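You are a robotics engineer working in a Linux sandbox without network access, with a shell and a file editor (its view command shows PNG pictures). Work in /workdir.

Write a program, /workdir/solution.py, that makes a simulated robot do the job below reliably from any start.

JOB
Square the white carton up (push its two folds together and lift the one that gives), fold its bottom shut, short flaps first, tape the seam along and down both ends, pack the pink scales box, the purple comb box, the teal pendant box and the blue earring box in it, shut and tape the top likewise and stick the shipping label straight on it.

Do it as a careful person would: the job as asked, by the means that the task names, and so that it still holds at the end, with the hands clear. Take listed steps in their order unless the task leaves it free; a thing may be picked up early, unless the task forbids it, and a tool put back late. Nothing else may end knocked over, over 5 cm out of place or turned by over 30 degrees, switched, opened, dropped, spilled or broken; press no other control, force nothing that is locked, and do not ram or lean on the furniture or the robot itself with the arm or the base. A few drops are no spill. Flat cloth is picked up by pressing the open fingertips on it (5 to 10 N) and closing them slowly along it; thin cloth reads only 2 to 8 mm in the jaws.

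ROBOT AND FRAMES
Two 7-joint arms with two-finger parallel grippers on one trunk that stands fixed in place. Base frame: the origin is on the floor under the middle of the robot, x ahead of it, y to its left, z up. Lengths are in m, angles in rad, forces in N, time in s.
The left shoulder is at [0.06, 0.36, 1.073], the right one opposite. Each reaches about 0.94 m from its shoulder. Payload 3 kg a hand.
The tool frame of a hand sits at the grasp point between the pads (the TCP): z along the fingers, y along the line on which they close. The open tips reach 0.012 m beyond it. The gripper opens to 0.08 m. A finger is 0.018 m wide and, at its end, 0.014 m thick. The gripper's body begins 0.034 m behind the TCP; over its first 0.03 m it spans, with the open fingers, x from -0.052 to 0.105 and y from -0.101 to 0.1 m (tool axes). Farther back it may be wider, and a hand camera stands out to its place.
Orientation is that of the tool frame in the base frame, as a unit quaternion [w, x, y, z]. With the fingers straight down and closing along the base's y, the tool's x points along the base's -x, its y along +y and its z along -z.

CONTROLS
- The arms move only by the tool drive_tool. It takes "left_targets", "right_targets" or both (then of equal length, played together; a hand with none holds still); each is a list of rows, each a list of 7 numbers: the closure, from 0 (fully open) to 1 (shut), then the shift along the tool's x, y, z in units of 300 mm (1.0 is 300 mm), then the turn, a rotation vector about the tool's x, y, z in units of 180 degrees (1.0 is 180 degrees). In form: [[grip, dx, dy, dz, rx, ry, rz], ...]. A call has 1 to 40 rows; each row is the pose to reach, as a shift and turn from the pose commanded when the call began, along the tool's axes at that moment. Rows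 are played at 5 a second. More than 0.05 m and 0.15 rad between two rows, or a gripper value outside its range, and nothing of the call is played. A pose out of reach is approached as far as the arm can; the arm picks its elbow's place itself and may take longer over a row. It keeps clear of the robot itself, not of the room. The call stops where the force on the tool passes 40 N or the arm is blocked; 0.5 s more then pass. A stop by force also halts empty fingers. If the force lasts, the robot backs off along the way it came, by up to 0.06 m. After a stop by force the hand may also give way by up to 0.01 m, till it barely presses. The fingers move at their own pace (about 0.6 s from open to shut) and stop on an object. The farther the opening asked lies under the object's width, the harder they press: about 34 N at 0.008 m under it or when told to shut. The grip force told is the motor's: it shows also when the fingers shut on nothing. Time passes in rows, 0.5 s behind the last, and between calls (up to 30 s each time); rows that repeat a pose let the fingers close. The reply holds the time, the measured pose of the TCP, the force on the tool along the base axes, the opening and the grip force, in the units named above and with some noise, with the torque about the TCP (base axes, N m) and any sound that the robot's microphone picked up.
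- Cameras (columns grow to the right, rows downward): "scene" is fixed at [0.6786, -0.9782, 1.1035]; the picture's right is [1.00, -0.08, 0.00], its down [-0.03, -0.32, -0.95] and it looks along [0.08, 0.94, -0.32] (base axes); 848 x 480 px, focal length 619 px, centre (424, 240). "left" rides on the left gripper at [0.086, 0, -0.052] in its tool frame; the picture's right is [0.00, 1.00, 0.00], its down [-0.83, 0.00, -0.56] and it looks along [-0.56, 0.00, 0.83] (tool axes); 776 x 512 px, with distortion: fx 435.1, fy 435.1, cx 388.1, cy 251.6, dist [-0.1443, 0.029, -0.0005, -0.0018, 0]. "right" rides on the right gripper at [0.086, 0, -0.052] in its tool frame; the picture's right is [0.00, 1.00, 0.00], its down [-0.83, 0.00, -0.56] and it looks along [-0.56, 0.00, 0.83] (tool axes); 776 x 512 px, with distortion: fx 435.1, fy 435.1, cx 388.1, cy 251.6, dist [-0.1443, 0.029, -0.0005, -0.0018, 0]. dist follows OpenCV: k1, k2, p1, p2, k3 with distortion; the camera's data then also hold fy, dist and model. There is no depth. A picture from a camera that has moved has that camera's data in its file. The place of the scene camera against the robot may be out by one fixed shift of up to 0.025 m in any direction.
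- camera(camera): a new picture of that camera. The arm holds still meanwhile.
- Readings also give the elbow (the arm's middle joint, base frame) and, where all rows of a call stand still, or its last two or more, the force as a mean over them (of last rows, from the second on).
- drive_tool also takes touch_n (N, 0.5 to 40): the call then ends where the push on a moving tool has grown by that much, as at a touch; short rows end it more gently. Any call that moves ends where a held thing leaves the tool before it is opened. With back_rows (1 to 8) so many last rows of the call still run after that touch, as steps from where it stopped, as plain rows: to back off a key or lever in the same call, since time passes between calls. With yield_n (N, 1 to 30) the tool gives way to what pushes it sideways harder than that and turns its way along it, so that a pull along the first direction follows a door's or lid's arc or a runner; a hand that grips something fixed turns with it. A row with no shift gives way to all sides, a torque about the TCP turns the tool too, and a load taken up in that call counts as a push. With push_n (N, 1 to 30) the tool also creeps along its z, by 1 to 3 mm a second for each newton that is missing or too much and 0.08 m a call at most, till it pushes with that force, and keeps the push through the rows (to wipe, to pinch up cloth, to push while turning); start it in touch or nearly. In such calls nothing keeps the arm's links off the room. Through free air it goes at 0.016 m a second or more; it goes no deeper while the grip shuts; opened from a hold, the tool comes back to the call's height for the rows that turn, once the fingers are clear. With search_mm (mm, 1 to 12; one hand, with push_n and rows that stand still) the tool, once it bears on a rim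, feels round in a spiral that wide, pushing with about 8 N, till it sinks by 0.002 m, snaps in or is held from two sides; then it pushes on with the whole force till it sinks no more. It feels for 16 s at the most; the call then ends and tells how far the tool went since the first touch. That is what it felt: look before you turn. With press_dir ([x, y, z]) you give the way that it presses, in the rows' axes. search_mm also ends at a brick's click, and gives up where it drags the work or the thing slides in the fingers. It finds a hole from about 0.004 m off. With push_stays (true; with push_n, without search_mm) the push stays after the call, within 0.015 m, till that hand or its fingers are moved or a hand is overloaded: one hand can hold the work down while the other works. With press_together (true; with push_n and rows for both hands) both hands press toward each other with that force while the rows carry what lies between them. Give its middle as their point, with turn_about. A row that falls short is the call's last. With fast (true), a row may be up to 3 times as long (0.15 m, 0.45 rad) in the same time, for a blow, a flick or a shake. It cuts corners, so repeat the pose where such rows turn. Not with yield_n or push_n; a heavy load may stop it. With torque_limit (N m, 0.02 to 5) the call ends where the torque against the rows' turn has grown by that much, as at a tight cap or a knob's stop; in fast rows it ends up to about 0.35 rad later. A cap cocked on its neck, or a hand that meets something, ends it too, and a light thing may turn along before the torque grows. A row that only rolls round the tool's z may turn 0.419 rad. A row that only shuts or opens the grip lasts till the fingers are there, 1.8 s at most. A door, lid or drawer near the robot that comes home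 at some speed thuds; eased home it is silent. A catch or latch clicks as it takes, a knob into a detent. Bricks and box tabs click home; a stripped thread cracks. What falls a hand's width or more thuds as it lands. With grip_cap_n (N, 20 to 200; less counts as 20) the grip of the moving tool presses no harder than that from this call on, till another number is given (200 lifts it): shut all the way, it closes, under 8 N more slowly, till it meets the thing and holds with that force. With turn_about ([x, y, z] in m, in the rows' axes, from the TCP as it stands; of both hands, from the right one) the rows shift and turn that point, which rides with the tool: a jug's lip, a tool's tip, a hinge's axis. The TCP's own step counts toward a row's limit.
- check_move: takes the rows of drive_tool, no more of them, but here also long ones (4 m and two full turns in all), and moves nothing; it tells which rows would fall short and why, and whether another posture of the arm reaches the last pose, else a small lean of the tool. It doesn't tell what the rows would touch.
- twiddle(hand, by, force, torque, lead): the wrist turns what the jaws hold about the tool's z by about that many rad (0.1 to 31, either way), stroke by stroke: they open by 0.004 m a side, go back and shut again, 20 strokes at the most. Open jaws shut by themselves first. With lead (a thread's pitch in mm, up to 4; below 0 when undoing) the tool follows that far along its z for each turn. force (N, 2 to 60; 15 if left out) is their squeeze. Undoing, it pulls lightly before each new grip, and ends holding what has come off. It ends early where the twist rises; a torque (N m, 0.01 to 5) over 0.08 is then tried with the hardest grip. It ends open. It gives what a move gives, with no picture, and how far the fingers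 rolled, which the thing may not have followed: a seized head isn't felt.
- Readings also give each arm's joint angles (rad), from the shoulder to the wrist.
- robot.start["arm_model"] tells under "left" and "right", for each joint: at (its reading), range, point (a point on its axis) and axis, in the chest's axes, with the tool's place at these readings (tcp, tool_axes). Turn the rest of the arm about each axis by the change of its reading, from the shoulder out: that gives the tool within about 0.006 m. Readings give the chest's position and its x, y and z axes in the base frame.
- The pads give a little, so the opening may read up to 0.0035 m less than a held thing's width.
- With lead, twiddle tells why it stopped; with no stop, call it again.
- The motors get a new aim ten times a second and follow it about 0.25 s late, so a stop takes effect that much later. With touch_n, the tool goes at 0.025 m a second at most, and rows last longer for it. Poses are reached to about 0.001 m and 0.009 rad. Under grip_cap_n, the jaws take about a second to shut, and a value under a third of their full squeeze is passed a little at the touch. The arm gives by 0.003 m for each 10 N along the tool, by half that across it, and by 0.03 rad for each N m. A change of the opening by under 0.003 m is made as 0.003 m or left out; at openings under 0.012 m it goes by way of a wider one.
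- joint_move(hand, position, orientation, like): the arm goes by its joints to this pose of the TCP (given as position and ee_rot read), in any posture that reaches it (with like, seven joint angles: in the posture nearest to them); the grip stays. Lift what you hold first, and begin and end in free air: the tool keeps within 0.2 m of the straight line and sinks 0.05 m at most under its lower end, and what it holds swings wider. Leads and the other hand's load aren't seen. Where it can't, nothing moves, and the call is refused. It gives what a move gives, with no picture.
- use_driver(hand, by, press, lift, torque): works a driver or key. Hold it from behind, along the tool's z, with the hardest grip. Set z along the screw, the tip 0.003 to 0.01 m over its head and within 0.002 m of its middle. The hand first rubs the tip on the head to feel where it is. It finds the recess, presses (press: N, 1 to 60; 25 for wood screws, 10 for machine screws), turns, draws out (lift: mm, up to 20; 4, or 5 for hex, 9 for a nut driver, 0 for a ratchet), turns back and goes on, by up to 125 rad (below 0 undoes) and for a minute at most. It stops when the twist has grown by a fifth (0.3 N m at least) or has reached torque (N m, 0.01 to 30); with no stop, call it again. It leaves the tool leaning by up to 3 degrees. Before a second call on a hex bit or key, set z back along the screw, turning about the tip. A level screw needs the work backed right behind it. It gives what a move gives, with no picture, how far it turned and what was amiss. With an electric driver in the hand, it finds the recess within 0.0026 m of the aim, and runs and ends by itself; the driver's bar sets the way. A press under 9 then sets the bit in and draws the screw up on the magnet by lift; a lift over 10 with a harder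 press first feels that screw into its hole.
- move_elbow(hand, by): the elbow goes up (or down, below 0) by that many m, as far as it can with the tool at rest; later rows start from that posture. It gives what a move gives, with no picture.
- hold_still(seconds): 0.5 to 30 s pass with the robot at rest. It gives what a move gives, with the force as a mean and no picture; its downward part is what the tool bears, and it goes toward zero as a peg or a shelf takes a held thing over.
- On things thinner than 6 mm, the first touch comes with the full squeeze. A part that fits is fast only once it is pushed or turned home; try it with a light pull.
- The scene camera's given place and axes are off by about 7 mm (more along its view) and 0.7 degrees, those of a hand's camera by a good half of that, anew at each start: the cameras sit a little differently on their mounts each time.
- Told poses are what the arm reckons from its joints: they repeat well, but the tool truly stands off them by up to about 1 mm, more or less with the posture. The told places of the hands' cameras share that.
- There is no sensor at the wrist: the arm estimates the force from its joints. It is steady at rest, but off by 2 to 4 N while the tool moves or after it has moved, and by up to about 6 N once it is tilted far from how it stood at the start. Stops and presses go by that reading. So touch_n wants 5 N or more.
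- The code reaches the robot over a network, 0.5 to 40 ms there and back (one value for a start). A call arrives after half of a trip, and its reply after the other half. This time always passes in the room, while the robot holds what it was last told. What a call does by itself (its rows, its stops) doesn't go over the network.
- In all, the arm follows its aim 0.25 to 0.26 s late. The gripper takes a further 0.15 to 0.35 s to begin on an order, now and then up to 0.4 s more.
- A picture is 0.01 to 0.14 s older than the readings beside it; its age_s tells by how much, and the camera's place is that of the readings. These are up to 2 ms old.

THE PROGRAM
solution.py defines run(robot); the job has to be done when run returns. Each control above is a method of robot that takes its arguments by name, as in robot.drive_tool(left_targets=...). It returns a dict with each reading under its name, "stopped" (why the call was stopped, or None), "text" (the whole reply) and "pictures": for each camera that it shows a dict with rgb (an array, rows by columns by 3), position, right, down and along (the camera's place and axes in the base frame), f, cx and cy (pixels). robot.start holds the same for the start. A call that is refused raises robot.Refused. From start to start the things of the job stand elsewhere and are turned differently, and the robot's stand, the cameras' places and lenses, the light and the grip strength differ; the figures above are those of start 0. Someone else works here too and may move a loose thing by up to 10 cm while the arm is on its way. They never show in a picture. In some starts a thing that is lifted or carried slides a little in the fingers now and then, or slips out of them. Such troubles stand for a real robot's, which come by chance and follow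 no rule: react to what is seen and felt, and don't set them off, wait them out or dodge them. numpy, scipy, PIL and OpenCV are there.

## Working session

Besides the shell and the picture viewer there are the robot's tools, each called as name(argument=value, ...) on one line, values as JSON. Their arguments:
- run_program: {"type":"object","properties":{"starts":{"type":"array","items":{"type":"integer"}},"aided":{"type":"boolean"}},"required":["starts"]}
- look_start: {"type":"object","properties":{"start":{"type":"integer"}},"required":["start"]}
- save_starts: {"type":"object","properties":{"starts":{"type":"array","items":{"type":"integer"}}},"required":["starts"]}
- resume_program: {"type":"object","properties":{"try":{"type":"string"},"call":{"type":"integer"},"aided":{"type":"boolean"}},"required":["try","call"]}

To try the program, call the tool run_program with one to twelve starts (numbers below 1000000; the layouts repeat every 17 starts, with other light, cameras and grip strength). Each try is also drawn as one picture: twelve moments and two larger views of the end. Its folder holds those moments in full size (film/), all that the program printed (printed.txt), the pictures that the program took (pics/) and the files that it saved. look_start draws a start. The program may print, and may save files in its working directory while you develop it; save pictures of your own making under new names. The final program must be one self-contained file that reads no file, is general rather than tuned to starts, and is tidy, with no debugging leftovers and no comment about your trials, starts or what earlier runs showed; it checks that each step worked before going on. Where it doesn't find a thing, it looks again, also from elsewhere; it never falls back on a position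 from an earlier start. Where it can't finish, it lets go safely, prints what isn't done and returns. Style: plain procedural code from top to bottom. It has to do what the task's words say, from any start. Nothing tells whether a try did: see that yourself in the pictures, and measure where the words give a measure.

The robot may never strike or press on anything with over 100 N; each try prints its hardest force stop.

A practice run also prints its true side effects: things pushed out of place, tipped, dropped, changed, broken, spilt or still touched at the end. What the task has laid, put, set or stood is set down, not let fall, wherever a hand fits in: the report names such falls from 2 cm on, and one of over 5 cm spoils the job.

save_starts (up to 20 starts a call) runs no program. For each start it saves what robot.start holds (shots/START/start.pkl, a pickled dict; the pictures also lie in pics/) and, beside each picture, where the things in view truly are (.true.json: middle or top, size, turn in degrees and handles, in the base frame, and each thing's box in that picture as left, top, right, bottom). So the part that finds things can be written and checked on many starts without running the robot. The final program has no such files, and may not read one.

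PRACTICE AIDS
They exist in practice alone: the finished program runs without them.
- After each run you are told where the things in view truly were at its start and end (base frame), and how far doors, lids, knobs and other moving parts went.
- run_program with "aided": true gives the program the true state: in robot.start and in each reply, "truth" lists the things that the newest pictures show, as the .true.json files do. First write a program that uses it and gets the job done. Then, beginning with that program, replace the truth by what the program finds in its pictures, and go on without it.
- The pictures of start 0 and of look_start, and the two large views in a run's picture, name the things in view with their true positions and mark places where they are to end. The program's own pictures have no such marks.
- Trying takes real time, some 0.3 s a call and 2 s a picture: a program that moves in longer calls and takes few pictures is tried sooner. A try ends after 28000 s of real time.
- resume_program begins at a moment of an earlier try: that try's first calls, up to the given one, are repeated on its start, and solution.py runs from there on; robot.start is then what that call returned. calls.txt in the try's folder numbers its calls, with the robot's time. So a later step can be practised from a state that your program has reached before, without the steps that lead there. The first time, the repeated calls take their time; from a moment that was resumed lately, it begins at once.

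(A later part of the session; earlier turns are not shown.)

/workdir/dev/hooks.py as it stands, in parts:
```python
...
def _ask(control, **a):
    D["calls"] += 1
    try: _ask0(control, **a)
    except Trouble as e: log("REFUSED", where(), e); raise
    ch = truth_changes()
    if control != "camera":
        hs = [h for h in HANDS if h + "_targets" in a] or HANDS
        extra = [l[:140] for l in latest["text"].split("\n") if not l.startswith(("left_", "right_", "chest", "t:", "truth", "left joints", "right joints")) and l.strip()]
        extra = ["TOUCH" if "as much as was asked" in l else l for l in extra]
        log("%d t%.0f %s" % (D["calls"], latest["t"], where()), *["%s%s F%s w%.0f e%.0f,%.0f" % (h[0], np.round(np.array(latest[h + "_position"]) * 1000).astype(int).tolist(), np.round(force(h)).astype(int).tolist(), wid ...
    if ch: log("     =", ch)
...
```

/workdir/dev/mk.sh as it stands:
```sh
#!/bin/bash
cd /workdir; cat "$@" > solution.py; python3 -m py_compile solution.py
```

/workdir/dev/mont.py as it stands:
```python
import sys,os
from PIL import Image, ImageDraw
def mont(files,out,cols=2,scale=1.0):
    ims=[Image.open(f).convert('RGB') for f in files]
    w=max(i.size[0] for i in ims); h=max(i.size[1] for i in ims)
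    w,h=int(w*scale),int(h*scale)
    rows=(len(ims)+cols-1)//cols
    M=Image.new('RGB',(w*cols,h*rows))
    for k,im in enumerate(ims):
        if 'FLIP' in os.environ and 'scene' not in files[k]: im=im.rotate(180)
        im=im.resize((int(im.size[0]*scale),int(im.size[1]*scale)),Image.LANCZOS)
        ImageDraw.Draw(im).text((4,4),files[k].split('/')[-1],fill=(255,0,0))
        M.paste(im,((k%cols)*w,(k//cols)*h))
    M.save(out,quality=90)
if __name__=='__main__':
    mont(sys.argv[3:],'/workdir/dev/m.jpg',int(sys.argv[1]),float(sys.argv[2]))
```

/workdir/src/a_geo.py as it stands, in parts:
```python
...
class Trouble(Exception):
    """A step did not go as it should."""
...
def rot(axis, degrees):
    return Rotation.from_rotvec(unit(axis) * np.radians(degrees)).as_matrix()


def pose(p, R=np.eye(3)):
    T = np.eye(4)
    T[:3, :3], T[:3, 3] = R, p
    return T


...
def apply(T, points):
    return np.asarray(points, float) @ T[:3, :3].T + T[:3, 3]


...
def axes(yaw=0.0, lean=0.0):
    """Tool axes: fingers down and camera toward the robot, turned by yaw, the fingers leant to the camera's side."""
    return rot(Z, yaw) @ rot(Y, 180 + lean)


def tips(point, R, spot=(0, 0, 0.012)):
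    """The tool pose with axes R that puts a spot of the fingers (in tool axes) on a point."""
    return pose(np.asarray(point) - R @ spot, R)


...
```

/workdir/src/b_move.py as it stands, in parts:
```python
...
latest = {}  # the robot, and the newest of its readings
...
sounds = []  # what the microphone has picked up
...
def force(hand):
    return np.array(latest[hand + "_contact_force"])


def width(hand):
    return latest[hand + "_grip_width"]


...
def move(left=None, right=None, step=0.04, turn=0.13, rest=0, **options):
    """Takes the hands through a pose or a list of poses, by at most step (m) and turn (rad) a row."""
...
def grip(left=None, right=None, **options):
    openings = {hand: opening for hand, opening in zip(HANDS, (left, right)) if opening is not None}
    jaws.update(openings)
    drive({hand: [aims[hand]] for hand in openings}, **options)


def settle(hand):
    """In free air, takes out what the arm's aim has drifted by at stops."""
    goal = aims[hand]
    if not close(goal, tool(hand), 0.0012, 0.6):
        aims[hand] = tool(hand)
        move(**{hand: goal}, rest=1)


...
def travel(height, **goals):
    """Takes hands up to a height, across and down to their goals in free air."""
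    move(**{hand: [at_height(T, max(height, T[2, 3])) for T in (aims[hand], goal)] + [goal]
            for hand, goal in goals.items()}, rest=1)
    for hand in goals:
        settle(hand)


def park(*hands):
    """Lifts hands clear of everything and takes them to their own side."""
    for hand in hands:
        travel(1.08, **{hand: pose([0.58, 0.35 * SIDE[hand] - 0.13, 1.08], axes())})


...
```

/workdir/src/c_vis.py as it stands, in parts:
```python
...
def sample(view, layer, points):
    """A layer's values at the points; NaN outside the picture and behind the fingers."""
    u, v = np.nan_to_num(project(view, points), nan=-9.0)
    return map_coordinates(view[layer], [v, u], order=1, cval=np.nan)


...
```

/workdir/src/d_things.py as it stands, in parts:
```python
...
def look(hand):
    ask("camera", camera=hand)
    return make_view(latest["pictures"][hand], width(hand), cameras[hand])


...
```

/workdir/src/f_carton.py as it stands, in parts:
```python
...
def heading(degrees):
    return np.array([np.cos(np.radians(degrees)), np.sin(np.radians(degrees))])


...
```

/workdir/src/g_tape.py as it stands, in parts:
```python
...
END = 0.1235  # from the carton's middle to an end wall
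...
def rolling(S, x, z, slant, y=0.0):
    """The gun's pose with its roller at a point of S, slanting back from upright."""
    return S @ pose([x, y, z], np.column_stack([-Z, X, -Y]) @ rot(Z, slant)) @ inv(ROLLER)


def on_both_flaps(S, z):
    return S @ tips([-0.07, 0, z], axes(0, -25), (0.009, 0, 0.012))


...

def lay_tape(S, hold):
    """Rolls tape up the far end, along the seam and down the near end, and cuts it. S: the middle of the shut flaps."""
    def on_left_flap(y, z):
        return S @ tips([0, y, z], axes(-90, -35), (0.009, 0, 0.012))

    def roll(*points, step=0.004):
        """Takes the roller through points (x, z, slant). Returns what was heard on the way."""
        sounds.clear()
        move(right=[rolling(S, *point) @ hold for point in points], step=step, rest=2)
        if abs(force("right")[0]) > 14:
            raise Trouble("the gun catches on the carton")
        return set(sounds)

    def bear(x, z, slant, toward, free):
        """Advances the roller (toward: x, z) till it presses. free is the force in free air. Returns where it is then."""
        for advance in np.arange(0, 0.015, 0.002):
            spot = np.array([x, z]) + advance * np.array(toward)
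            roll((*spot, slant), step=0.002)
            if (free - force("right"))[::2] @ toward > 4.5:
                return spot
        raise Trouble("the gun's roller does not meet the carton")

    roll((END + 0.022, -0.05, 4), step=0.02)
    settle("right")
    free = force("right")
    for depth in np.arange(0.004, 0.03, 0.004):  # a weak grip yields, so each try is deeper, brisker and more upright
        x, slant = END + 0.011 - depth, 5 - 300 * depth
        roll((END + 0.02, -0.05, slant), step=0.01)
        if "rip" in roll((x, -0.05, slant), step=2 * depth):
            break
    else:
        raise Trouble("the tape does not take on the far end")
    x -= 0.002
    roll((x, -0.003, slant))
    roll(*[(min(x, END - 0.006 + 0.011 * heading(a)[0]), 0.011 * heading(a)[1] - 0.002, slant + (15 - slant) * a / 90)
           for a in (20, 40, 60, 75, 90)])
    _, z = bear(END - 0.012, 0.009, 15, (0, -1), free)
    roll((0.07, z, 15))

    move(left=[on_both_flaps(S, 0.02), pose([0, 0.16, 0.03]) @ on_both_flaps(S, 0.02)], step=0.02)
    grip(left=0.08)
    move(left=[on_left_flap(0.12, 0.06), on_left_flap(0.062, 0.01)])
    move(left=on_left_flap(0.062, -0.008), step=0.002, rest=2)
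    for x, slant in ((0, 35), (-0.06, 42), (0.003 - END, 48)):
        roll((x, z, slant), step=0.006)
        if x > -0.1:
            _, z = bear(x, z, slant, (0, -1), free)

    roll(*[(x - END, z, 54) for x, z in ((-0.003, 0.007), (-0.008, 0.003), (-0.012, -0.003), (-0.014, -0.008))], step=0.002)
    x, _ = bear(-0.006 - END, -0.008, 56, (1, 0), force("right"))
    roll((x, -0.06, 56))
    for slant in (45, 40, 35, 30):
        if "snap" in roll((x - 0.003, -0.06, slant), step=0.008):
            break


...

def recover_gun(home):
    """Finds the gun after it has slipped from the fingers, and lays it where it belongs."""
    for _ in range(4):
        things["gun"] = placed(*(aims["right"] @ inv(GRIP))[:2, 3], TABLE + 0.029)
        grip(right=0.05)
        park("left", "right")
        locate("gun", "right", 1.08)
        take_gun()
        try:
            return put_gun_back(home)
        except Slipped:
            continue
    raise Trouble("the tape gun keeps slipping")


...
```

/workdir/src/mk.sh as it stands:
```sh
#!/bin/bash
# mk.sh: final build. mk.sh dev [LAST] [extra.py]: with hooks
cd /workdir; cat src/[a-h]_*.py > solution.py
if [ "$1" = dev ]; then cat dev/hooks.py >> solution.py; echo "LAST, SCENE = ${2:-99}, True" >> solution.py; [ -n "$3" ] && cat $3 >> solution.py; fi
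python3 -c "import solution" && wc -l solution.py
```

```bash
cd /workdir
PYTHONPATH=dev python3 - <<'EOF'
s=open('src/g_tape.py').read()
a=s.index('def lay_tape'); b=s.index('def recover_gun')
new='''def lay_tape(S, hold):
    """Rolls tape up the far end, along the seam and down the near end, and cuts it. S: the middle of the shut flaps."""
    def on_left_flap(y, z):
        return S @ tips([0, y, z], axes(-90, -35), (0.009, 0, 0.012))

    def roll(*points, twist=0, step=0.004):
        """Takes the roller through points (x, z, slant), with the hand twisted against the handle."""
        twisted = pose(hold[:3, 3], rot(Z, twist) @ hold[:3, :3])
        move(right=[rolling(S, *point) @ twisted for point in points], step=step, turn=0.06, rest=2)
        if abs(force("right")[0]) > 14:
            raise Trouble("the gun catches on the carton")

    def press_top(x, z, slant, free):
        """Lowers the roller till it presses. free is the upward force in free air. Returns its height then."""
        for z in np.arange(z, -0.004, -0.002):
            roll((x, z, slant))
            if force("right")[2] - free > 4.5:
                return z
        raise Trouble("the gun's roller does not meet the flaps")

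    def roll_on_end(end, slant, heights):
        """Rolls along the far (1) or near (-1) end. The handle gives in the jaws, and holds better the more it is twisted."""
        def push():
            return end * (free - latest["right_wrist_torque"][1]) / (heading(slant) @ [0.19, 0.035])

        free, twist = latest["right_wrist_torque"][1], 0
        for x in end * (END + np.arange(0.014, 0, -0.002)):
            roll((x, heights[0], slant))
            if push() > 1.5:
                break
        sounds.clear()
        for z in heights:
            for twist in np.arange(twist + 0.5, 32, 1.5):
                roll((x, z, slant), twist=-end * twist)
                if push() > 4.3 or twist > 22:
                    break
        if "rip" not in sounds:
            raise Trouble("the tape does not take on the carton's end")
        return x, -end * twist

    roll((END + 0.02, -0.05, 2), step=0.02)
    settle("right")
    x, _ = roll_on_end(1, 2, np.linspace(-0.05, 0, 5))
    roll((x + 0.003, 0, 2), (x + 0.003, 0.022, 6), (END - 0.008, 0.026, 15))
    free = force("right")[2]
    z = press_top(END - 0.008, 0.024, 15, free)
    hold, z = pose((0.008 - z) * X) @ hold, 0.008  # the height of the touch tells how far the gun has crept in the jaws
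    roll((0.07, z, 15))

    move(left=[on_both_flaps(S, 0.02), pose([0, 0.16, 0.03]) @ on_both_flaps(S, 0.02)], step=0.02)
    grip(left=0.08)
    move(left=[on_left_flap(0.12, 0.06), on_left_flap(0.062, 0.01)])
    move(left=on_left_flap(0.062, -0.008), step=0.002, rest=2)
    for x, slant in ((0, 35), (-0.06, 42)):
        z = press_top(x, z, slant, free)
    roll((0.003 - END, z, 48))

    roll(*[(x - END, z, 56) for x, z in ((-0.003, 0.008), (-0.01, 0.006), (-0.016, 0), (-0.018, -0.008))])
    x, twist = roll_on_end(-1, 56, np.linspace(-0.008, -0.06, 5))
    sounds.clear()
    for slant in (45, 40, 36, 32, 28):
        roll((x, -0.06, slant), twist=twist, step=0.008)
        if "snap" in sounds:
            break


def seam_taped(S):
    """Looks whether tape runs all along the seam and down both ends."""
    seam = [[x, y, 0] for x in np.linspace(-0.1, 0.1, 21) for y in (-0.008, 0.008)]
    for hand, end, yaw in (("left", -1, 0), ("right", 1, 150)):
        travel(S[2, 3] + 0.15, **{hand: S @ pose([0.12 * end, 0, 0.11], axes(yaw))})
        view = look(hand)
        park(hand)
        lap = [[end * END, y, z] for z in np.linspace(-0.04, -0.01, 4) for y in (-0.008, 0.008)]
        if not all(np.nanmean(sample(view, "brown", apply(S, spots))) > 0.8 for spots in (seam, lap)):
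            return False
    return True


'''
open('src/g_tape.py','w').write(s[:a]+new+s[b:])
EOF
cat dev/fake.py; cat dev/kin.py | head -60
```

```text
# kinematic dry run of the whole program: python3 fake.py [layouts]
from plan import *
import importlib, kin
exec(open('/workdir/src/h_run.py').read(), vt.__dict__)
src=open('/workdir/src/e_boxes.py').read(); exec(src[src.index('def drag_box'):src.index('def clear_boxes')], vt.__dict__)
src=open('/workdir/src/b_move.py').read(); exec(src[src.index('def grip'):src.index('def settle')], vt.__dict__)
Q={}; BAD={}; HIT={}; cnt=[0]
def site():
    f=sys._getframe(2); out=[]
    while f and len(out)<2:
        if f.f_code.co_name not in ('drive','move','move_both','travel','grip','<lambda>','<module>','settle'): out.append('%s:%d'%(f.f_code.co_name,f.f_lineno))
        f=f.f_back
    return '/'.join(out[::-1])
def fdrive(paths,**o):
    s=site(); n=max(map(len,paths.values()))
    for k in list(range(0,n,3))+[n-1]:
        W={}
        for h,p in paths.items():
            T=p[min(k,len(p)-1)]; Q[h],e=kin.ik(h,T,Q[h],20,0.15); lo,hi=kin.M[h]['rng'].T
            m=np.minimum(Q[h]-lo,hi-Q[h]); r=norm(apply(T,[0,0,-.21])-[.06,.36*SIDE[h],1.073])
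            P=hand_points(T,jaws[h] if jaws[h] else .05); P=np.r_[P,apply(T,cloud([([-.06,-.06,-.27],[.06,.06,-.16])],.04))]
            for nm in things:
                if nm=='carton' and not any(w in s for w in ('take_gun','hover','locate:','peel','park','put_gun','pick_box','drag_box')): continue
                if nm=='gun' and h=='right' and any(w in s for w in ('gun','tape','roll')): continue
                if nm=='label' and 'label' in s and h=='left' and 'hover' not in s: continue
                if nm in BOXES and any(w in s for w in ('_box','in_carton')): continue
                g=gap(P,obstacles(nm))
                if g<.006 and g<HIT.get((s,h,nm),[9])[0]: p=min(P,key=lambda p:gap(p[None],obstacles(nm))); HIT[s,h,nm]=(g,apply(inv(T),p).round(3),p.round(3))
            if P[:,2].min()<TABLE-.004: HIT[s,h,'table']=(P[:,2].min()-TABLE,)
            if e>.002 or r>.797 or m.min()<.06:
                b=BAD.setdefault((s,h),[0,0,9,0,None]); b[0]=max(b[0],e); b[1]=max(b[1],r); b[4]=T[:3,3].round(2)
                if m.min()<b[2]: b[2:4]=m.min(),m.argmin()+1
        d=norm(kin.fk('left',Q['left'])[1][5]-kin.fk('right',Q['right'])[1][5])
        if d<.25: b=BAD.setdefault((s,'both'),[0,9,9,0,None]); b[1]=min(b[1],d)
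    for h,p in paths.items(): aims[h]=p[-1]
    sounds.extend(['rip','snap'])
    return o.get('touch_n')==5
def fforce(h):
    cnt[0]+=1; f=sys._getframe(1)
    if f.f_code.co_name=='squeeze': return Y*SIDE[h]*9
    if f.f_code.co_name=='bear': return -5*np.insert(np.array(f.f_locals['toward'],float),1,0)+f.f_locals['free']
    return np.zeros(3)
vt.drive=fdrive; vt.force=fforce; vt.ask=lambda *a,**k:None; vt.look=lambda h:None; vt.see=lambda *a,**k:True; vt.tool=lambda h:aims[h]
vt.search=lambda v,m,p,*a:(things["carton"],1); vt.refine=lambda v,m,T,*a:(T,1); vt.see_handle=lambda:(np.eye(4),0); vt.label_stuck=lambda L:True; latest["left_elbow"]=[0,0,0]
vt.width=lambda h:.052 if h=='left' else .022; vt.sample=lambda v,l,p:np.ones(len(p))*(l!="paper")
if __name__=='__main__':
  for s in (map(int,sys.argv[1:]) if sys.argv[1:] else range(17)):
    setup(s); BAD.clear(); HIT.clear()
    for h,y in (('left',.12),('right',-.26)):
        aims[h]=pose([.62,y,1.08],axes()); jaws[h]=.08; Q[h]=kin.follow(h,[aims[h]],verbose=False)[0][0]
    try:
        for n,st in vt.STEPS[1:]: st()
    except Trouble as e: print('TROUBLE',e)
    print('layout',s)
    for k,b in BAD.items(): print('   ',*k,'err %.3f r %.3f margin %.2f j%d'%tuple(b[:4]),b[4])
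    for k,g in HIT.items(): print('    HIT',*k,'%.3f'%g[0],*g[1:])
import numpy as np, pickle
from scipy.spatial.transform import Rotation as Rot
ST=pickle.load(open('/workdir/shots/0/start.pkl','rb')); AM=ST['arm_model']; CH=np.array([0,0,1.073])
def rod(a,t):
    K=np.array([[0,-a[2],a[1]],[a[2],0,-a[0]],[-a[1],a[0],0]]); return np.eye(3)+np.sin(t)*K+(1-np.cos(t))*K@K
M={h:dict(at=np.array(m['at']),rng=np.array(m['range']),pt=np.array(m['point'])+CH,ax=np.array([np.array(a)/np.linalg.norm(a) for a in m['axis']]),tcp=np.array(m['tcp'])+CH,R=Rot.from_matrix(np.array(m['tool_axes']).T).as_matrix()) for h,m in AM.items()}
def fk(h,q):
    m=M[h]; R=np.eye(3); t=np.zeros(3); P=[];A=[]
    for i in range(7):
        P.append(R@m['pt'][i]+t); A.append(R@m['ax'][i])
        Ri=rod(m['ax'][i],q[i]-m['at'][i]); t=t+R@(m['pt'][i]-Ri@m['pt'][i]); R=R@Ri
    T=np.eye(4); T[:3,:3]=R@m['R']; T[:3,3]=R@m['tcp']+t
    return T,np.array(P),np.array(A)
def ik(h,T,q,it=60,mid=0.0):
    m=M[h]; q=np.array(q,float); lo,hi=m['rng'].T
    for k in range(it):
        F,P,A=fk(h,q)
        e=np.r_[T[:3,3]-F[:3,3],0.3*Rot.from_matrix(T[:3,:3]@F[:3,:3].T).as_rotvec()]
        if np.linalg.norm(e)<2e-4 and k>2: break
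        J=np.vstack([np.cross(A,F[:3,3]-P).T,0.3*A.T])
        n=np.linalg.norm(e); e2=e*min(1,0.08/max(n,1e-9))
        w=np.ones(7)
        for _ in range(3):
            Jw=J*w; Ji=Jw.T@np.linalg.inv(Jw@Jw.T+1e-4*np.eye(6)); dq=w*(Ji@e2)
            bad=((q+dq<lo)|(q+dq>hi))&(w>0)
            if not bad.any(): break
            w[bad]=0
        s=(q-(lo+hi)/2)/((hi-lo)/2); g=-mid*s**5
        dq+=g-np.linalg.pinv(J,1e-3)@(J@g)
        q=np.clip(q+dq,lo,hi)
    return q,np.linalg.norm(e)
def between(A,B,s):
    w=Rot.from_matrix(A[:3,:3].T@B[:3,:3]).as_rotvec(); T=np.eye(4)
    T[:3,3]=A[:3,3]+s*(B[:3,3]-A[:3,3]); T[:3,:3]=A[:3,:3]@Rot.from_rotvec(s*w).as_matrix(); return T
def follow(h,Ts,q=None,verbose=True):
    q=M[h]['at'] if q is None else q; out=[]
    for T in Ts:
        A=fk(h,q)[0]; worst=0
        n=int(max(np.linalg.norm(A[:3,3]-T[:3,3])/0.05,Rot.from_matrix(A[:3,:3].T@T[:3,:3]).magnitude()/0.2))+1
        for i in range(n):
            q,e=ik(h,between(A,T,(i+1)/n),q,25,0.15); worst=max(worst,e)
        lo,hi=M[h]['rng'].T
        if verbose: print(h,np.round(T[:3,3],3),'err %.3f worst %.3f'%(e,worst),np.round(q,2),'margin %.2f j%d'%(np.minimum(q-lo,hi-q).min(),np.minimum(q-lo,hi-q).argmin()+1))
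        out.append((q,e))
    return out
if __name__=='__main__':
    print(fk('left',[0.298, 0.862, 0.077, 1.127, -0.065, 1.159, 0.374])[0])
    print(fk('right',[0.485, 0.585, -0.239, 1.733, -0.358, 0.215, 0.656])[0])
```

```bash
cd /workdir; python3 - <<'EOF'
s=open('dev/hooks.py').read()
s=s.replace('''w%.0f e%.0f,%.0f" % (h[0], np.round(np.array(latest[h + "_position"]) * 1000).astype(int).tolist(), np.round(force(h)).astype(int).tolist(), width(h) * 1000,''','''T%.2f w%.1f e%.0f,%.0f" % (h[0], np.round(np.array(latest[h + "_position"]) * 1000).astype(int).tolist(), np.round(force(h)).astype(int).tolist(), latest[h + "_wrist_torque"][1], width(h) * 1000,''').replace('F%s T%.2f','F%s T%.2f')
open('dev/hooks.py','w').write(s)
EOF
grep -n 'T%.2f' dev/hooks.py | cut -c1-200; src/mk.sh dev 4
```

```text
33:        log("%d t%.0f %s" % (D["calls"], latest["t"], where()), *["%s%s F%s T%.2f w%.1f e%.0f,%.0f" % (h[0], np.round(np.array(latest[h + "_position"]) * 1000).astype(int).tolist(), np.round(force(
1314 solution.py
```

resume_program(try="059_start8", call=73, aided=true)

```text
start 8: the program ran to its end; ended at 481 s after 153 calls; force stops 0; side effects: none; picture: runs/072_start8/film.png
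truly, at the start (base frame, m): white carton middle [0.718, -0.184, 0.742], turned -95.0 degrees; pink scales box middle [0.653, 0.148, 0.756], turned -100.0 degrees; white carton inside top [0.673, -0.18, 0.828], turned -95.0 degrees; purple comb box middle [0.625, 0.032, 0.752], turned 15.0 degrees; teal pendant box middle [0.729, 0.29, 0.754], turned 44.0 degrees; blue earring box middle [0.768, 0.16, 0.755], turned -94.0 degrees; shipping label middle [0.75, 0.044, 0.815], turned -97.0 degrees; label feeder middle [0.775, 0.041, 0.777], turned -97.0 degrees; white carton left bottom flap middle [0.631, -0.141, 0.749], turned to 0.0 degrees (shut 90.0, open 0.0); white carton front bottom flap middle [0.624, -0.175, 0.742], turned to 0.0 degrees (shut 90.0, open 0.0); white carton back bottom flap middle [0.609, -0.345, 0.752], turned to 0.0 degrees (shut 90.0, open 0.0); white carton right bottom flap middle [0.61, -0.38, 0.745], turned to -0.0 degrees (shut 90.0, open 0.0); white carton left wall middle [0.721, -0.149, 0.749], turned to 2.0 degrees (shut 90.0, open 0.0); white carton back wall middle [0.703, -0.353, 0.752], turned to 178.0 degrees (shut 90.0, open 0.0); white carton right wall middle [0.7, -0.388, 0.745], turned to 2.0 degrees (shut 90.0, open 0.0)
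truly, at the end (base frame, m): white carton middle [0.643, -0.053, 0.876], turned -178.0 degrees; pink scales box middle [0.653, 0.148, 0.756], turned -100.0 degrees; white carton inside top [0.646, -0.14, 0.921], turned -178.0 degrees; purple comb box middle [0.625, 0.032, 0.752], turned 15.0 degrees; teal pendant box middle [0.729, 0.29, 0.754], turned 44.0 degrees; blue earring box middle [0.768, 0.16, 0.755], turned -94.0 degrees; shipping label middle [0.75, 0.044, 0.815], turned -97.0 degrees; white carton back wall middle [0.651, -0.227, 0.876], turned to 89.5 degrees (shut 90.0, open 0.0); white carton back bottom flap middle [0.649, -0.183, 0.927], turned to 90.1 degrees (shut 90.0, open 0.0); white carton front bottom flap middle [0.644, -0.096, 0.927], turned to 90.3 degrees (shut 90.0, open 0.0); white carton right bottom flap middle [0.568, -0.142, 0.923], turned to 90.0 degrees (shut 90.0, open 0.0); teal tape gun middle [0.784, -0.584, 0.769], turned 22.0 degrees; white carton right wall middle [0.525, -0.144, 0.876], turned to 90.5 degrees (shut 90.0, open 0.0); white carton back top flap middle [0.651, -0.226, 0.783], turned to 1.1 degrees (shut 90.0, open 0.0); label feeder middle [0.775, 0.041, 0.777], turned -97.0 degrees; white carton left wall middle [0.768, -0.136, 0.876], turned to 90.5 degrees (shut 90.0, open 0.0)
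truly, parts that move: white carton left bottom flap turns from 90 (shut) to 0 (open) degrees: 0 at the start, 0 to 161.2 on the way, 90 at the end; white carton front bottom flap turns from 90 (shut) to 0 (open) degrees: 0 at the start, 0 to 90.3 on the way, 90.3 at the end; white carton back bottom flap turns from 90 (shut) to 0 (open) degrees: 0 at the start, -0.1 to 90.3 on the way, 90.1 at the end; white carton right bottom flap turns from 90 (shut) to 0 (open) degrees: -0 at the start, -0 to 158 on the way, 90 at the end; white carton left wall turns from 90 (shut) to 0 (open) degrees: 2 at the start, 2 to 134.3 on the way, 90.5 at the end; white carton back wall turns from 90 (shut) to 0 (open) degrees: 178 at the start, 45.7 to 178 on the way, 89.5 at the end; white carton right wall turns from 90 (shut) to 0 (open) degrees: 2 at the start, 2 to 134.3 on the way, 90.5 at the end; white carton right top flap turns from 90 (shut) to 0 (open) degrees: -0 at the start, -0 to -0 on the way, 0 at the end
```

```bash
cd /workdir; grep -v "^     =" runs/072_start8/log.txt | cut -c1-150; cd runs/072_start8; python3 ../../dev/mont.py 2 0.8 v*seam_taped.png
```

```text
#### STEP 3 tape the bottom at call 73 t166 real 0
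   pic v001_scene_step3
75 t168 locate_carton/travel:192 l[643, 139, 930] F[0, -2, 0] T0.08 w50.2 e20,123 r[643, -420, 929] F[1, 1, 0] T0.16 w50.2 e-49,125
   pic v002_left_locate_carton
   pic v003_right_locate_carton
78 t171 locate_carton/travel:192 l[642, 139, 1050] F[-1, -2, -1] T0.04 w50.2 e19,130 r[643, -420, 1049] F[0, 1, 0] T0.09 w50.2 e-45,133
79 t172 travel/settle:177 r[643, -420, 1050] F[0, 1, 0] T0.09 w50.2 e-45,133
   pic v004_left_locate_carton
   pic v005_right_locate_carton
   carton seen [ 0.6442 -0.1417] 1.0
82 t174 hold_flaps/grip:169 l[643, 139, 1050] F[-1, -1, -1] T0.07 w64.0 e19,130
83 t180 hold_flaps/travel:192 l[576, -143, 1033] F[-1, -1, 0] T0.09 w64.0 e4,115
84 t181 travel/settle:177 l[578, -142, 1034] F[-2, -1, -1] T-0.06 w64.0 e4,115
85 t184 tape_seam/hold_flaps:984 l[578, -143, 953] F[-2, -1, 10] T0.07 w63.4 e4,112
86 t186 tape_seam/hold_flaps:985 l[578, -143, 946] F[-2, 0, 12] T0.05 w62.7 e4,111
87 t187 take_gun/grip:169 r[643, -420, 1050] F[1, 1, -1] T0.15 w50.2 e-45,133
88 t192 locate/travel:192 r[741, -589, 980] F[1, 0, 0] T0.16 w50.2 e-44,128
   pic v006_right_locate
   see gun True 0.85 [ 0.7678 -0.5894] 21.5 err [1 1 0] 1 0.5s
90 t195 hover/travel:192 r[763, -609, 889] F[0, 0, 0] T-0.01 w50.2 e-46,124
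   pic v007_right_hover
   see gun True 0.71 [ 0.7673 -0.5905] 22.0 err [0 0 0] 1 0.5s
92 t197 hover/travel:192 r[730, -623, 824] F[1, 1, 0] T0.07 w50.2 e-48,123
   pic v008_right_hover
   see gun True 0.73 [ 0.7653 -0.5906] 21.5 err [-2 -1  0] 1 0.5s
94 t200 tape_seam/take_gun:948 r[730, -623, 769] F[1, 1, 0] T0.02 w50.2 e-48,120
95 t202 take_gun/grip:169 r[730, -623, 769] F[1, 1, 2] T0.26 w22.1 e-48,120
   pic v009_right_see_handle
   handle [-1.  0. -8.] 0.121 plate 13 [-46.  17.   6.]
97 t203 tape_seam/bring_gun:991 r[730, -623, 793] F[0, 0, -4] T0.03 w22.1 e-48,122
98 t210 tape_seam/bring_gun:992 r[718, -429, 845] F[0, -1, 0] T0.09 w0.0 e-35,127 stopped in row 27 (right hand): the held thing left the tool; the co
99 t211 recover_gun/grip:169 r[717, -429, 846] F[0, -1, -1] T0.08 w50.5 e-35,127
100 t215 park/travel:192 l[581, 220, 1085] F[0, -2, 1] T0.01 w64.0 e10,127
101 t216 travel/settle:177 l[580, 219, 1081] F[1, -1, 1] T0.12 w64.0 e10,127
102 t220 park/travel:192 r[580, -480, 1080] F[0, 1, -1] T0.06 w50.5 e-38,139
103 t222 locate/travel:192 r[641, -472, 1080] F[0, -1, 0] T0.04 w50.5 e-37,138
   pic v010_right_locate
   see gun True 0.88 [ 0.7286 -0.4818] -75.2 err [-1 -2  0] -0 0.6s
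105 t223 take_gun/grip:169 r[641, -472, 1080] F[0, 0, 0] T-0.02 w50.5 e-37,138
106 t225 locate/travel:192 r[708, -482, 980] F[1, -1, 0] T0.02 w50.5 e-37,132
   pic v011_right_locate
   see gun True 0.89 [ 0.7294 -0.4818] -75.2 err [-1 -2  0] -0 0.5s
108 t229 hover/travel:192 r[710, -474, 889] F[1, -1, 0] T0.06 w50.5 e-32,129
   pic v012_right_hover
   see gun True 0.71 [ 0.7295 -0.4805] -74.4 err [-1  0  0] 1 0.5s
110 t231 hover/travel:192 r[701, -439, 824] F[0, 1, 1] T-0.02 w50.5 e-31,127
   pic v013_right_hover
   see gun True 0.72 [ 0.7297 -0.4793] -75.4 err [0 1 0] -0 0.5s
112 t235 recover_gun/take_gun:948 r[701, -440, 768] F[0, 0, 2] T-0.02 w50.5 e-31,124
113 t237 take_gun/grip:169 r[701, -440, 769] F[0, -1, 2] T-0.02 w22.1 e-31,124
114 t243 recover_gun/put_gun_back:959 r[729, -624, 794] F[0, 0, -2] T0.14 w22.1 e-48,122
115 t246 recover_gun/put_gun_back:960 r[730, -624, 774] F[0, 0, -1] T-0.18 w22.1 e-48,121 TOUCH
116 t247 put_gun_back/grip:169 r[730, -624, 774] F[0, 0, 0] T0.10 w50.2 e-48,121
117 t248 recover_gun/put_gun_back:963 r[731, -623, 969] F[1, -1, 0] T0.22 w50.2 e-46,129
118 t250 park/travel:192 l[580, 219, 1081] F[0, 0, 0] T-0.01 w64.0 e10,127
119 t251 travel/settle:177 l[580, 220, 1080] F[0, -1, 0] T0.00 w64.0 e10,127
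120 t252 locate_carton/tuck_elbow:183 l[580, 221, 1080] F[0, -1, 0] T0.00 w64.0 e10,127
121 t256 locate_carton/tuck_elbow:186 l[644, 138, 1080] F[0, 0, -1] T0.08 w64.0 e28,134 r[731, -623, 969] F[1, 0, -1] T0.11 w50.2 e-46,129
122 t262 locate_carton/travel:192 l[644, 139, 930] F[-1, -2, -2] T-0.04 w64.0 e25,127 r[644, -422, 930] F[0, 2, -1] T0.08 w50.2 e-50,125
123 t263 travel/settle:177 l[645, 137, 930] F[-2, -2, -2] T0.06 w64.0 e25,127
   pic v014_left_locate_carton
   pic v015_right_locate_carton
126 t266 locate_carton/travel:192 l[644, 138, 1050] F[-1, -2, -2] T-0.01 w64.0 e27,134 r[645, -421, 1050] F[0, 0, -1] T0.16 w50.2 e-46,133
   pic v016_left_locate_carton
   pic v017_right_locate_carton
   carton seen [ 0.6436 -0.1415] 1.0
129 t273 seam_taped/travel:192 l[525, -145, 1038] F[-1, -1, 1] T-0.12 w64.0 e15,130
130 t274 travel/settle:177 l[524, -143, 1039] F[0, -2, 0] T-0.07 w64.0 e15,131
   pic v018_left_seam_taped
132 t277 park/travel:192 l[579, 220, 1080] F[0, -2, 0] T0.01 w64.0 e36,139
133 t278 hold_flaps/grip:169 l[579, 220, 1080] F[0, -2, 0] T0.01 w64.0 e36,139
134 t281 hold_flaps/travel:192 l[577, -143, 1035] F[-1, -2, 1] T-0.03 w64.0 e14,131
135 t284 tape_seam/hold_flaps:984 l[577, -143, 953] F[-2, -1, 10] T-0.11 w63.4 e12,128
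136 t286 tape_seam/hold_flaps:985 l[577, -143, 946] F[-1, -1, 11] T-0.11 w63.0 e12,128
137 t287 take_gun/grip:169 r[645, -421, 1050] F[2, 1, 0] T0.31 w50.2 e-46,133
138 t292 locate/travel:192 r[741, -590, 980] F[1, 1, -1] T0.17 w50.2 e-44,128
139 t293 travel/settle:177 r[740, -590, 980] F[1, 1, 0] T0.19 w50.2 e-45,128
   pic v019_right_locate
   see gun True 0.86 [ 0.7692 -0.5897] 22.6  0.5s
141 t296 hover/travel:192 r[764, -610, 889] F[2, 0, 0] T0.17 w50.2 e-48,124
   pic v020_right_hover
   see gun True 0.71 [ 0.7686 -0.5909] 23.0 err [ 0 -1  0] 1 0.6s
143 t298 hover/travel:192 r[732, -625, 824] F[1, 0, -1] T0.15 w50.2 e-49,123
   pic v021_right_hover
   see gun True 0.69 [ 0.7658 -0.5912] 22.0 err [-3 -1  0] 0 0.6s
145 t302 tape_seam/take_gun:948 r[732, -625, 769] F[0, 0, -1] T0.06 w50.2 e-49,120
146 t303 take_gun/grip:169 r[732, -625, 769] F[-1, 0, 0] T-0.07 w22.1 e-49,120
   pic v022_right_see_handle
   handle [-1.  0. -8.] 0.131 plate 15 [-47.  17.   6.]
148 t304 tape_seam/bring_gun:991 r[732, -625, 793] F[1, 0, -4] T0.21 w22.1 e-49,121
149 t313 tape_seam/bring_gun:992 r[720, -427, 946] F[1, 1, -6] T0.30 w22.1 e-44,126
150 t316 tape_seam/bring_gun:992 r[723, -436, 963] F[1, 2, -3] T0.39 w22.1 e-50,121
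151 t319 tape_seam/bring_gun:993 r[809, -139, 981] F[0, 1, -4] T0.25 w22.1 e-38,118
   pic v023_right_see_handle
   handle [-1.  0. -3.] 0.245 plate 22 [-50.  18.  17.]
153 t321 lay_tape/roll:1013 r[814, -143, 1070] F[-1, 1, -5] T0.30 w22.1 e-37,122
154 t322 lay_tape/settle:177 r[815, -144, 1070] F[-1, 1, -5] T0.38 w22.1 e-37,122
155 t323 roll_on_end/roll:1013 r[809, -144, 1070] F[1, 2, -4] T0.35 w22.1 e-37,123
156 t324 roll_on_end/roll:1013 r[807, -144, 1070] F[1, 2, -4] T0.38 w22.1 e-38,123
157 t325 roll_on_end/roll:1013 r[805, -145, 1070] F[2, 2, -4] T0.13 w22.1 e-38,123
158 t326 roll_on_end/roll:1013 r[804, -145, 1071] F[4, 2, -5] T-0.11 w22.1 e-38,124
159 t328 roll_on_end/roll:1013 r[804, -144, 1071] F[4, 2, -5] T-0.27 w22.1 e-38,124
160 t329 roll_on_end/roll:1013 r[804, -144, 1070] F[5, 2, -5] T-0.32 w22.4 e-38,124
161 t330 roll_on_end/roll:1013 r[804, -144, 1070] F[5, 2, -5] T-0.34 w22.8 e-38,123
162 t331 roll_on_end/roll:1013 r[804, -145, 1070] F[6, 2, -5] T-0.38 w23.4 e-38,123
163 t332 roll_on_end/roll:1013 r[804, -144, 1071] F[5, 3, -5] T-0.49 w23.8 e-38,123
164 t334 roll_on_end/roll:1013 r[804, -144, 1083] F[5, 2, -5] T-0.56 w24.1 e-38,124 heard: rip
165 t336 roll_on_end/roll:1013 r[804, -144, 1095] F[4, 2, -4] T-0.51 w24.1 e-38,124 heard: rip
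166 t337 roll_on_end/roll:1013 r[804, -144, 1108] F[5, 1, -5] T-0.42 w24.4 e-38,124 heard: rip
167 t338 roll_on_end/roll:1013 r[804, -144, 1107] F[6, 2, -4] T-0.49 w24.8 e-38,124
168 t340 roll_on_end/roll:1013 r[804, -144, 1120] F[6, 0, -6] T-0.53 w24.8 e-38,124
169 t346 lay_tape/roll:1013 r[744, -145, 1148] F[1, 1, -4] T0.44 w22.1 e-38,132
170 t347 press_top/roll:1013 r[744, -145, 1146] F[1, 1, -4] T0.44 w22.1 e-38,132
171 t348 press_top/roll:1013 r[744, -145, 1144] F[1, 2, -3] T0.38 w22.1 e-38,132
172 t349 press_top/roll:1013 r[743, -144, 1142] F[2, 2, -1] T0.28 w22.1 e-38,132
173 t350 press_top/roll:1013 r[744, -145, 1140] F[2, 2, -1] T0.16 w22.1 e-38,132
174 t351 press_top/roll:1013 r[744, -145, 1139] F[4, 2, 2] T-0.15 w22.1 e-38,132 heard: rip
175 t355 lay_tape/roll:1013 r[697, -146, 1140] F[2, 1, 4] T-0.10 w22.4 e-38,135 heard: rip
176 t358 tape_seam/lay_tape:1054 l[576, 17, 994] F[0, -3, -1] T-0.07 w64.0 e22,136
177 t359 lay_tape/grip:169 l[576, 17, 994] F[0, -3, -1] T-0.05 w79.9 e22,136
178 t363 tape_seam/lay_tape:1056 l[643, -80, 955] F[0, -1, 1] T0.00 w79.9 e21,130
179 t366 tape_seam/lay_tape:1057 l[643, -81, 943] F[-2, -2, 12] T0.27 w79.9 e21,129
180 t374 press_top/roll:1013 r[559, -148, 1120] F[1, 2, 0] T0.14 w22.1 e-35,139 heard: rip, rip, rip, rip
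181 t379 press_top/roll:1013 r[478, -149, 1108] F[1, 1, 2] T-0.29 w22.1 e-33,140 heard: rip, rip, rip
182 t384 lay_tape/roll:1013 r[400, -150, 1096] F[1, 1, 0] T0.01 w22.1 e-32,138 heard: rip, rip, rip
183 t388 lay_tape/roll:1013 r[358, -151, 1061] F[0, 2, -3] T0.56 w22.1 e-32,137
184 t389 roll_on_end/roll:1013 r[362, -151, 1061] F[0, 2, -3] T0.68 w22.1 e-32,138
185 t390 roll_on_end/roll:1013 r[364, -151, 1061] F[-2, 2, -4] T0.78 w22.1 e-32,138
186 t392 roll_on_end/roll:1013 r[363, -151, 1062] F[-3, 2, -3] T0.86 w22.1 e-32,138
187 t393 roll_on_end/roll:1013 r[363, -150, 1061] F[-3, 2, -5] T0.85 w22.4 e-32,138
188 t394 roll_on_end/roll:1013 r[364, -151, 1061] F[-3, 3, -4] T0.92 w22.8 e-32,138
189 t395 roll_on_end/roll:1013 r[363, -150, 1061] F[-3, 3, -4] T0.89 w23.4 e-32,138
190 t396 roll_on_end/roll:1013 r[363, -151, 1061] F[-3, 3, -5] T0.94 w24.1 e-32,138
191 t397 roll_on_end/roll:1013 r[363, -150, 1061] F[-3, 2, -4] T1.03 w24.8 e-32,138 heard: rip
192 t398 roll_on_end/roll:1013 r[363, -151, 1061] F[-2, 2, -4] T0.86 w25.4 e-32,138
193 t399 roll_on_end/roll:1013 r[363, -150, 1061] F[-3, 2, -4] T1.07 w25.7 e-32,138
194 t400 roll_on_end/roll:1013 r[363, -150, 1061] F[-4, 3, -4] T1.03 w26.1 e-32,138
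195 t402 roll_on_end/roll:1013 r[363, -150, 1061] F[-4, 2, -5] T1.18 w27.1 e-32,138
196 t403 roll_on_end/roll:1013 r[363, -150, 1048] F[-3, 2, -4] T0.98 w27.1 e-32,138 heard: rip
197 t404 roll_on_end/roll:1013 r[363, -151, 1048] F[-4, 2, -5] T1.25 w27.7 e-32,138
198 t406 roll_on_end/roll:1013 r[362, -150, 1035] F[-3, 2, -4] T1.06 w28.1 e-33,139
199 t407 roll_on_end/roll:1013 r[363, -151, 1035] F[-4, 2, -4] T1.19 w28.7 e-33,139
200 t409 roll_on_end/roll:1013 r[363, -150, 1022] F[-4, 1, -5] T1.17 w28.7 e-33,139 heard: rip
201 t411 roll_on_end/roll:1013 r[362, -151, 1008] F[-5, 1, -3] T1.21 w29.0 e-33,140
202 t413 lay_tape/roll:1013 r[392, -150, 1034] F[-4, 1, -3] T1.11 w29.0 e-33,140
203 t414 lay_tape/roll:1013 r[406, -150, 1043] F[-7, 2, -4] T1.23 w29.4 e-33,140 heard: snap
204 t418 tape_seam/withdraw_gun:1001 r[722, -435, 964] F[0, 1, -4] T0.29 w22.1 e-48,121
205 t424 tape_seam/withdraw_gun:1002 r[714, -437, 791] F[2, 1, -3] T0.30 w22.1 e-31,124
206 t430 tape_seam/put_gun_back:959 r[728, -624, 796] F[1, 1, -2] T0.17 w22.1 e-48,122
207 t433 tape_seam/put_gun_back:960 r[729, -624, 778] F[2, 0, 1] T0.34 w22.1 e-48,121 TOUCH
208 t434 put_gun_back/grip:169 r[729, -624, 778] F[2, 0, 1] T0.20 w50.2 e-48,121
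209 t436 tape_seam/put_gun_back:963 r[730, -623, 968] F[1, 0, -2] T0.07 w50.2 e-46,129
210 t441 park/travel:192 l[581, 221, 1085] F[1, -2, 0] T0.09 w79.9 e35,139
211 t442 travel/settle:177 l[580, 220, 1080] F[2, -1, 2] T0.26 w79.9 e35,139
212 t442 locate_carton/tuck_elbow:183 l[580, 220, 1080] F[2, -1, 2] T0.27 w79.9 e35,139
213 t445 locate_carton/tuck_elbow:186 l[644, 138, 1080] F[-1, -2, -1] T0.08 w79.9 e28,134 r[730, -622, 968] F[1, 0, -2] T-0.10 w50.2 e-46,129
214 t452 locate_carton/travel:192 l[643, 138, 930] F[0, -1, -2] T-0.04 w79.9 e25,127 r[644, -420, 929] F[-1, 1, 0] T0.24 w50.2 e-51,125
215 t453 travel/settle:177 r[643, -421, 930] F[-1, 2, 0] T0.34 w50.2 e-50,125
   pic v024_left_locate_carton
   pic v025_right_locate_carton
   carton seen [ 0.6457 -0.1411] 1.5
218 t460 seam_taped/travel:192 l[526, -145, 1041] F[0, -1, 1] T0.01 w79.9 e15,131
219 t461 travel/settle:177 l[525, -144, 1039] F[0, -1, 1] T-0.03 w79.9 e15,131
   pic v026_left_seam_taped
221 t465 park/travel:192 l[580, 220, 1080] F[0, -2, 0] T-0.01 w79.9 e36,139
222 t473 seam_taped/travel:192 r[744, -190, 1080] F[1, 1, 0] T0.13 w50.2 e-36,131
223 t476 seam_taped/travel:192 r[766, -138, 1040] F[1, 0, 0] T0.14 w50.2 e-32,126
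   pic v027_right_seam_taped
225 t481 park/travel:192 r[580, -480, 1080] F[0, 0, 1] T0.13 w50.2 e-37,139
   pic v028_scene_end
DONE real 364
```

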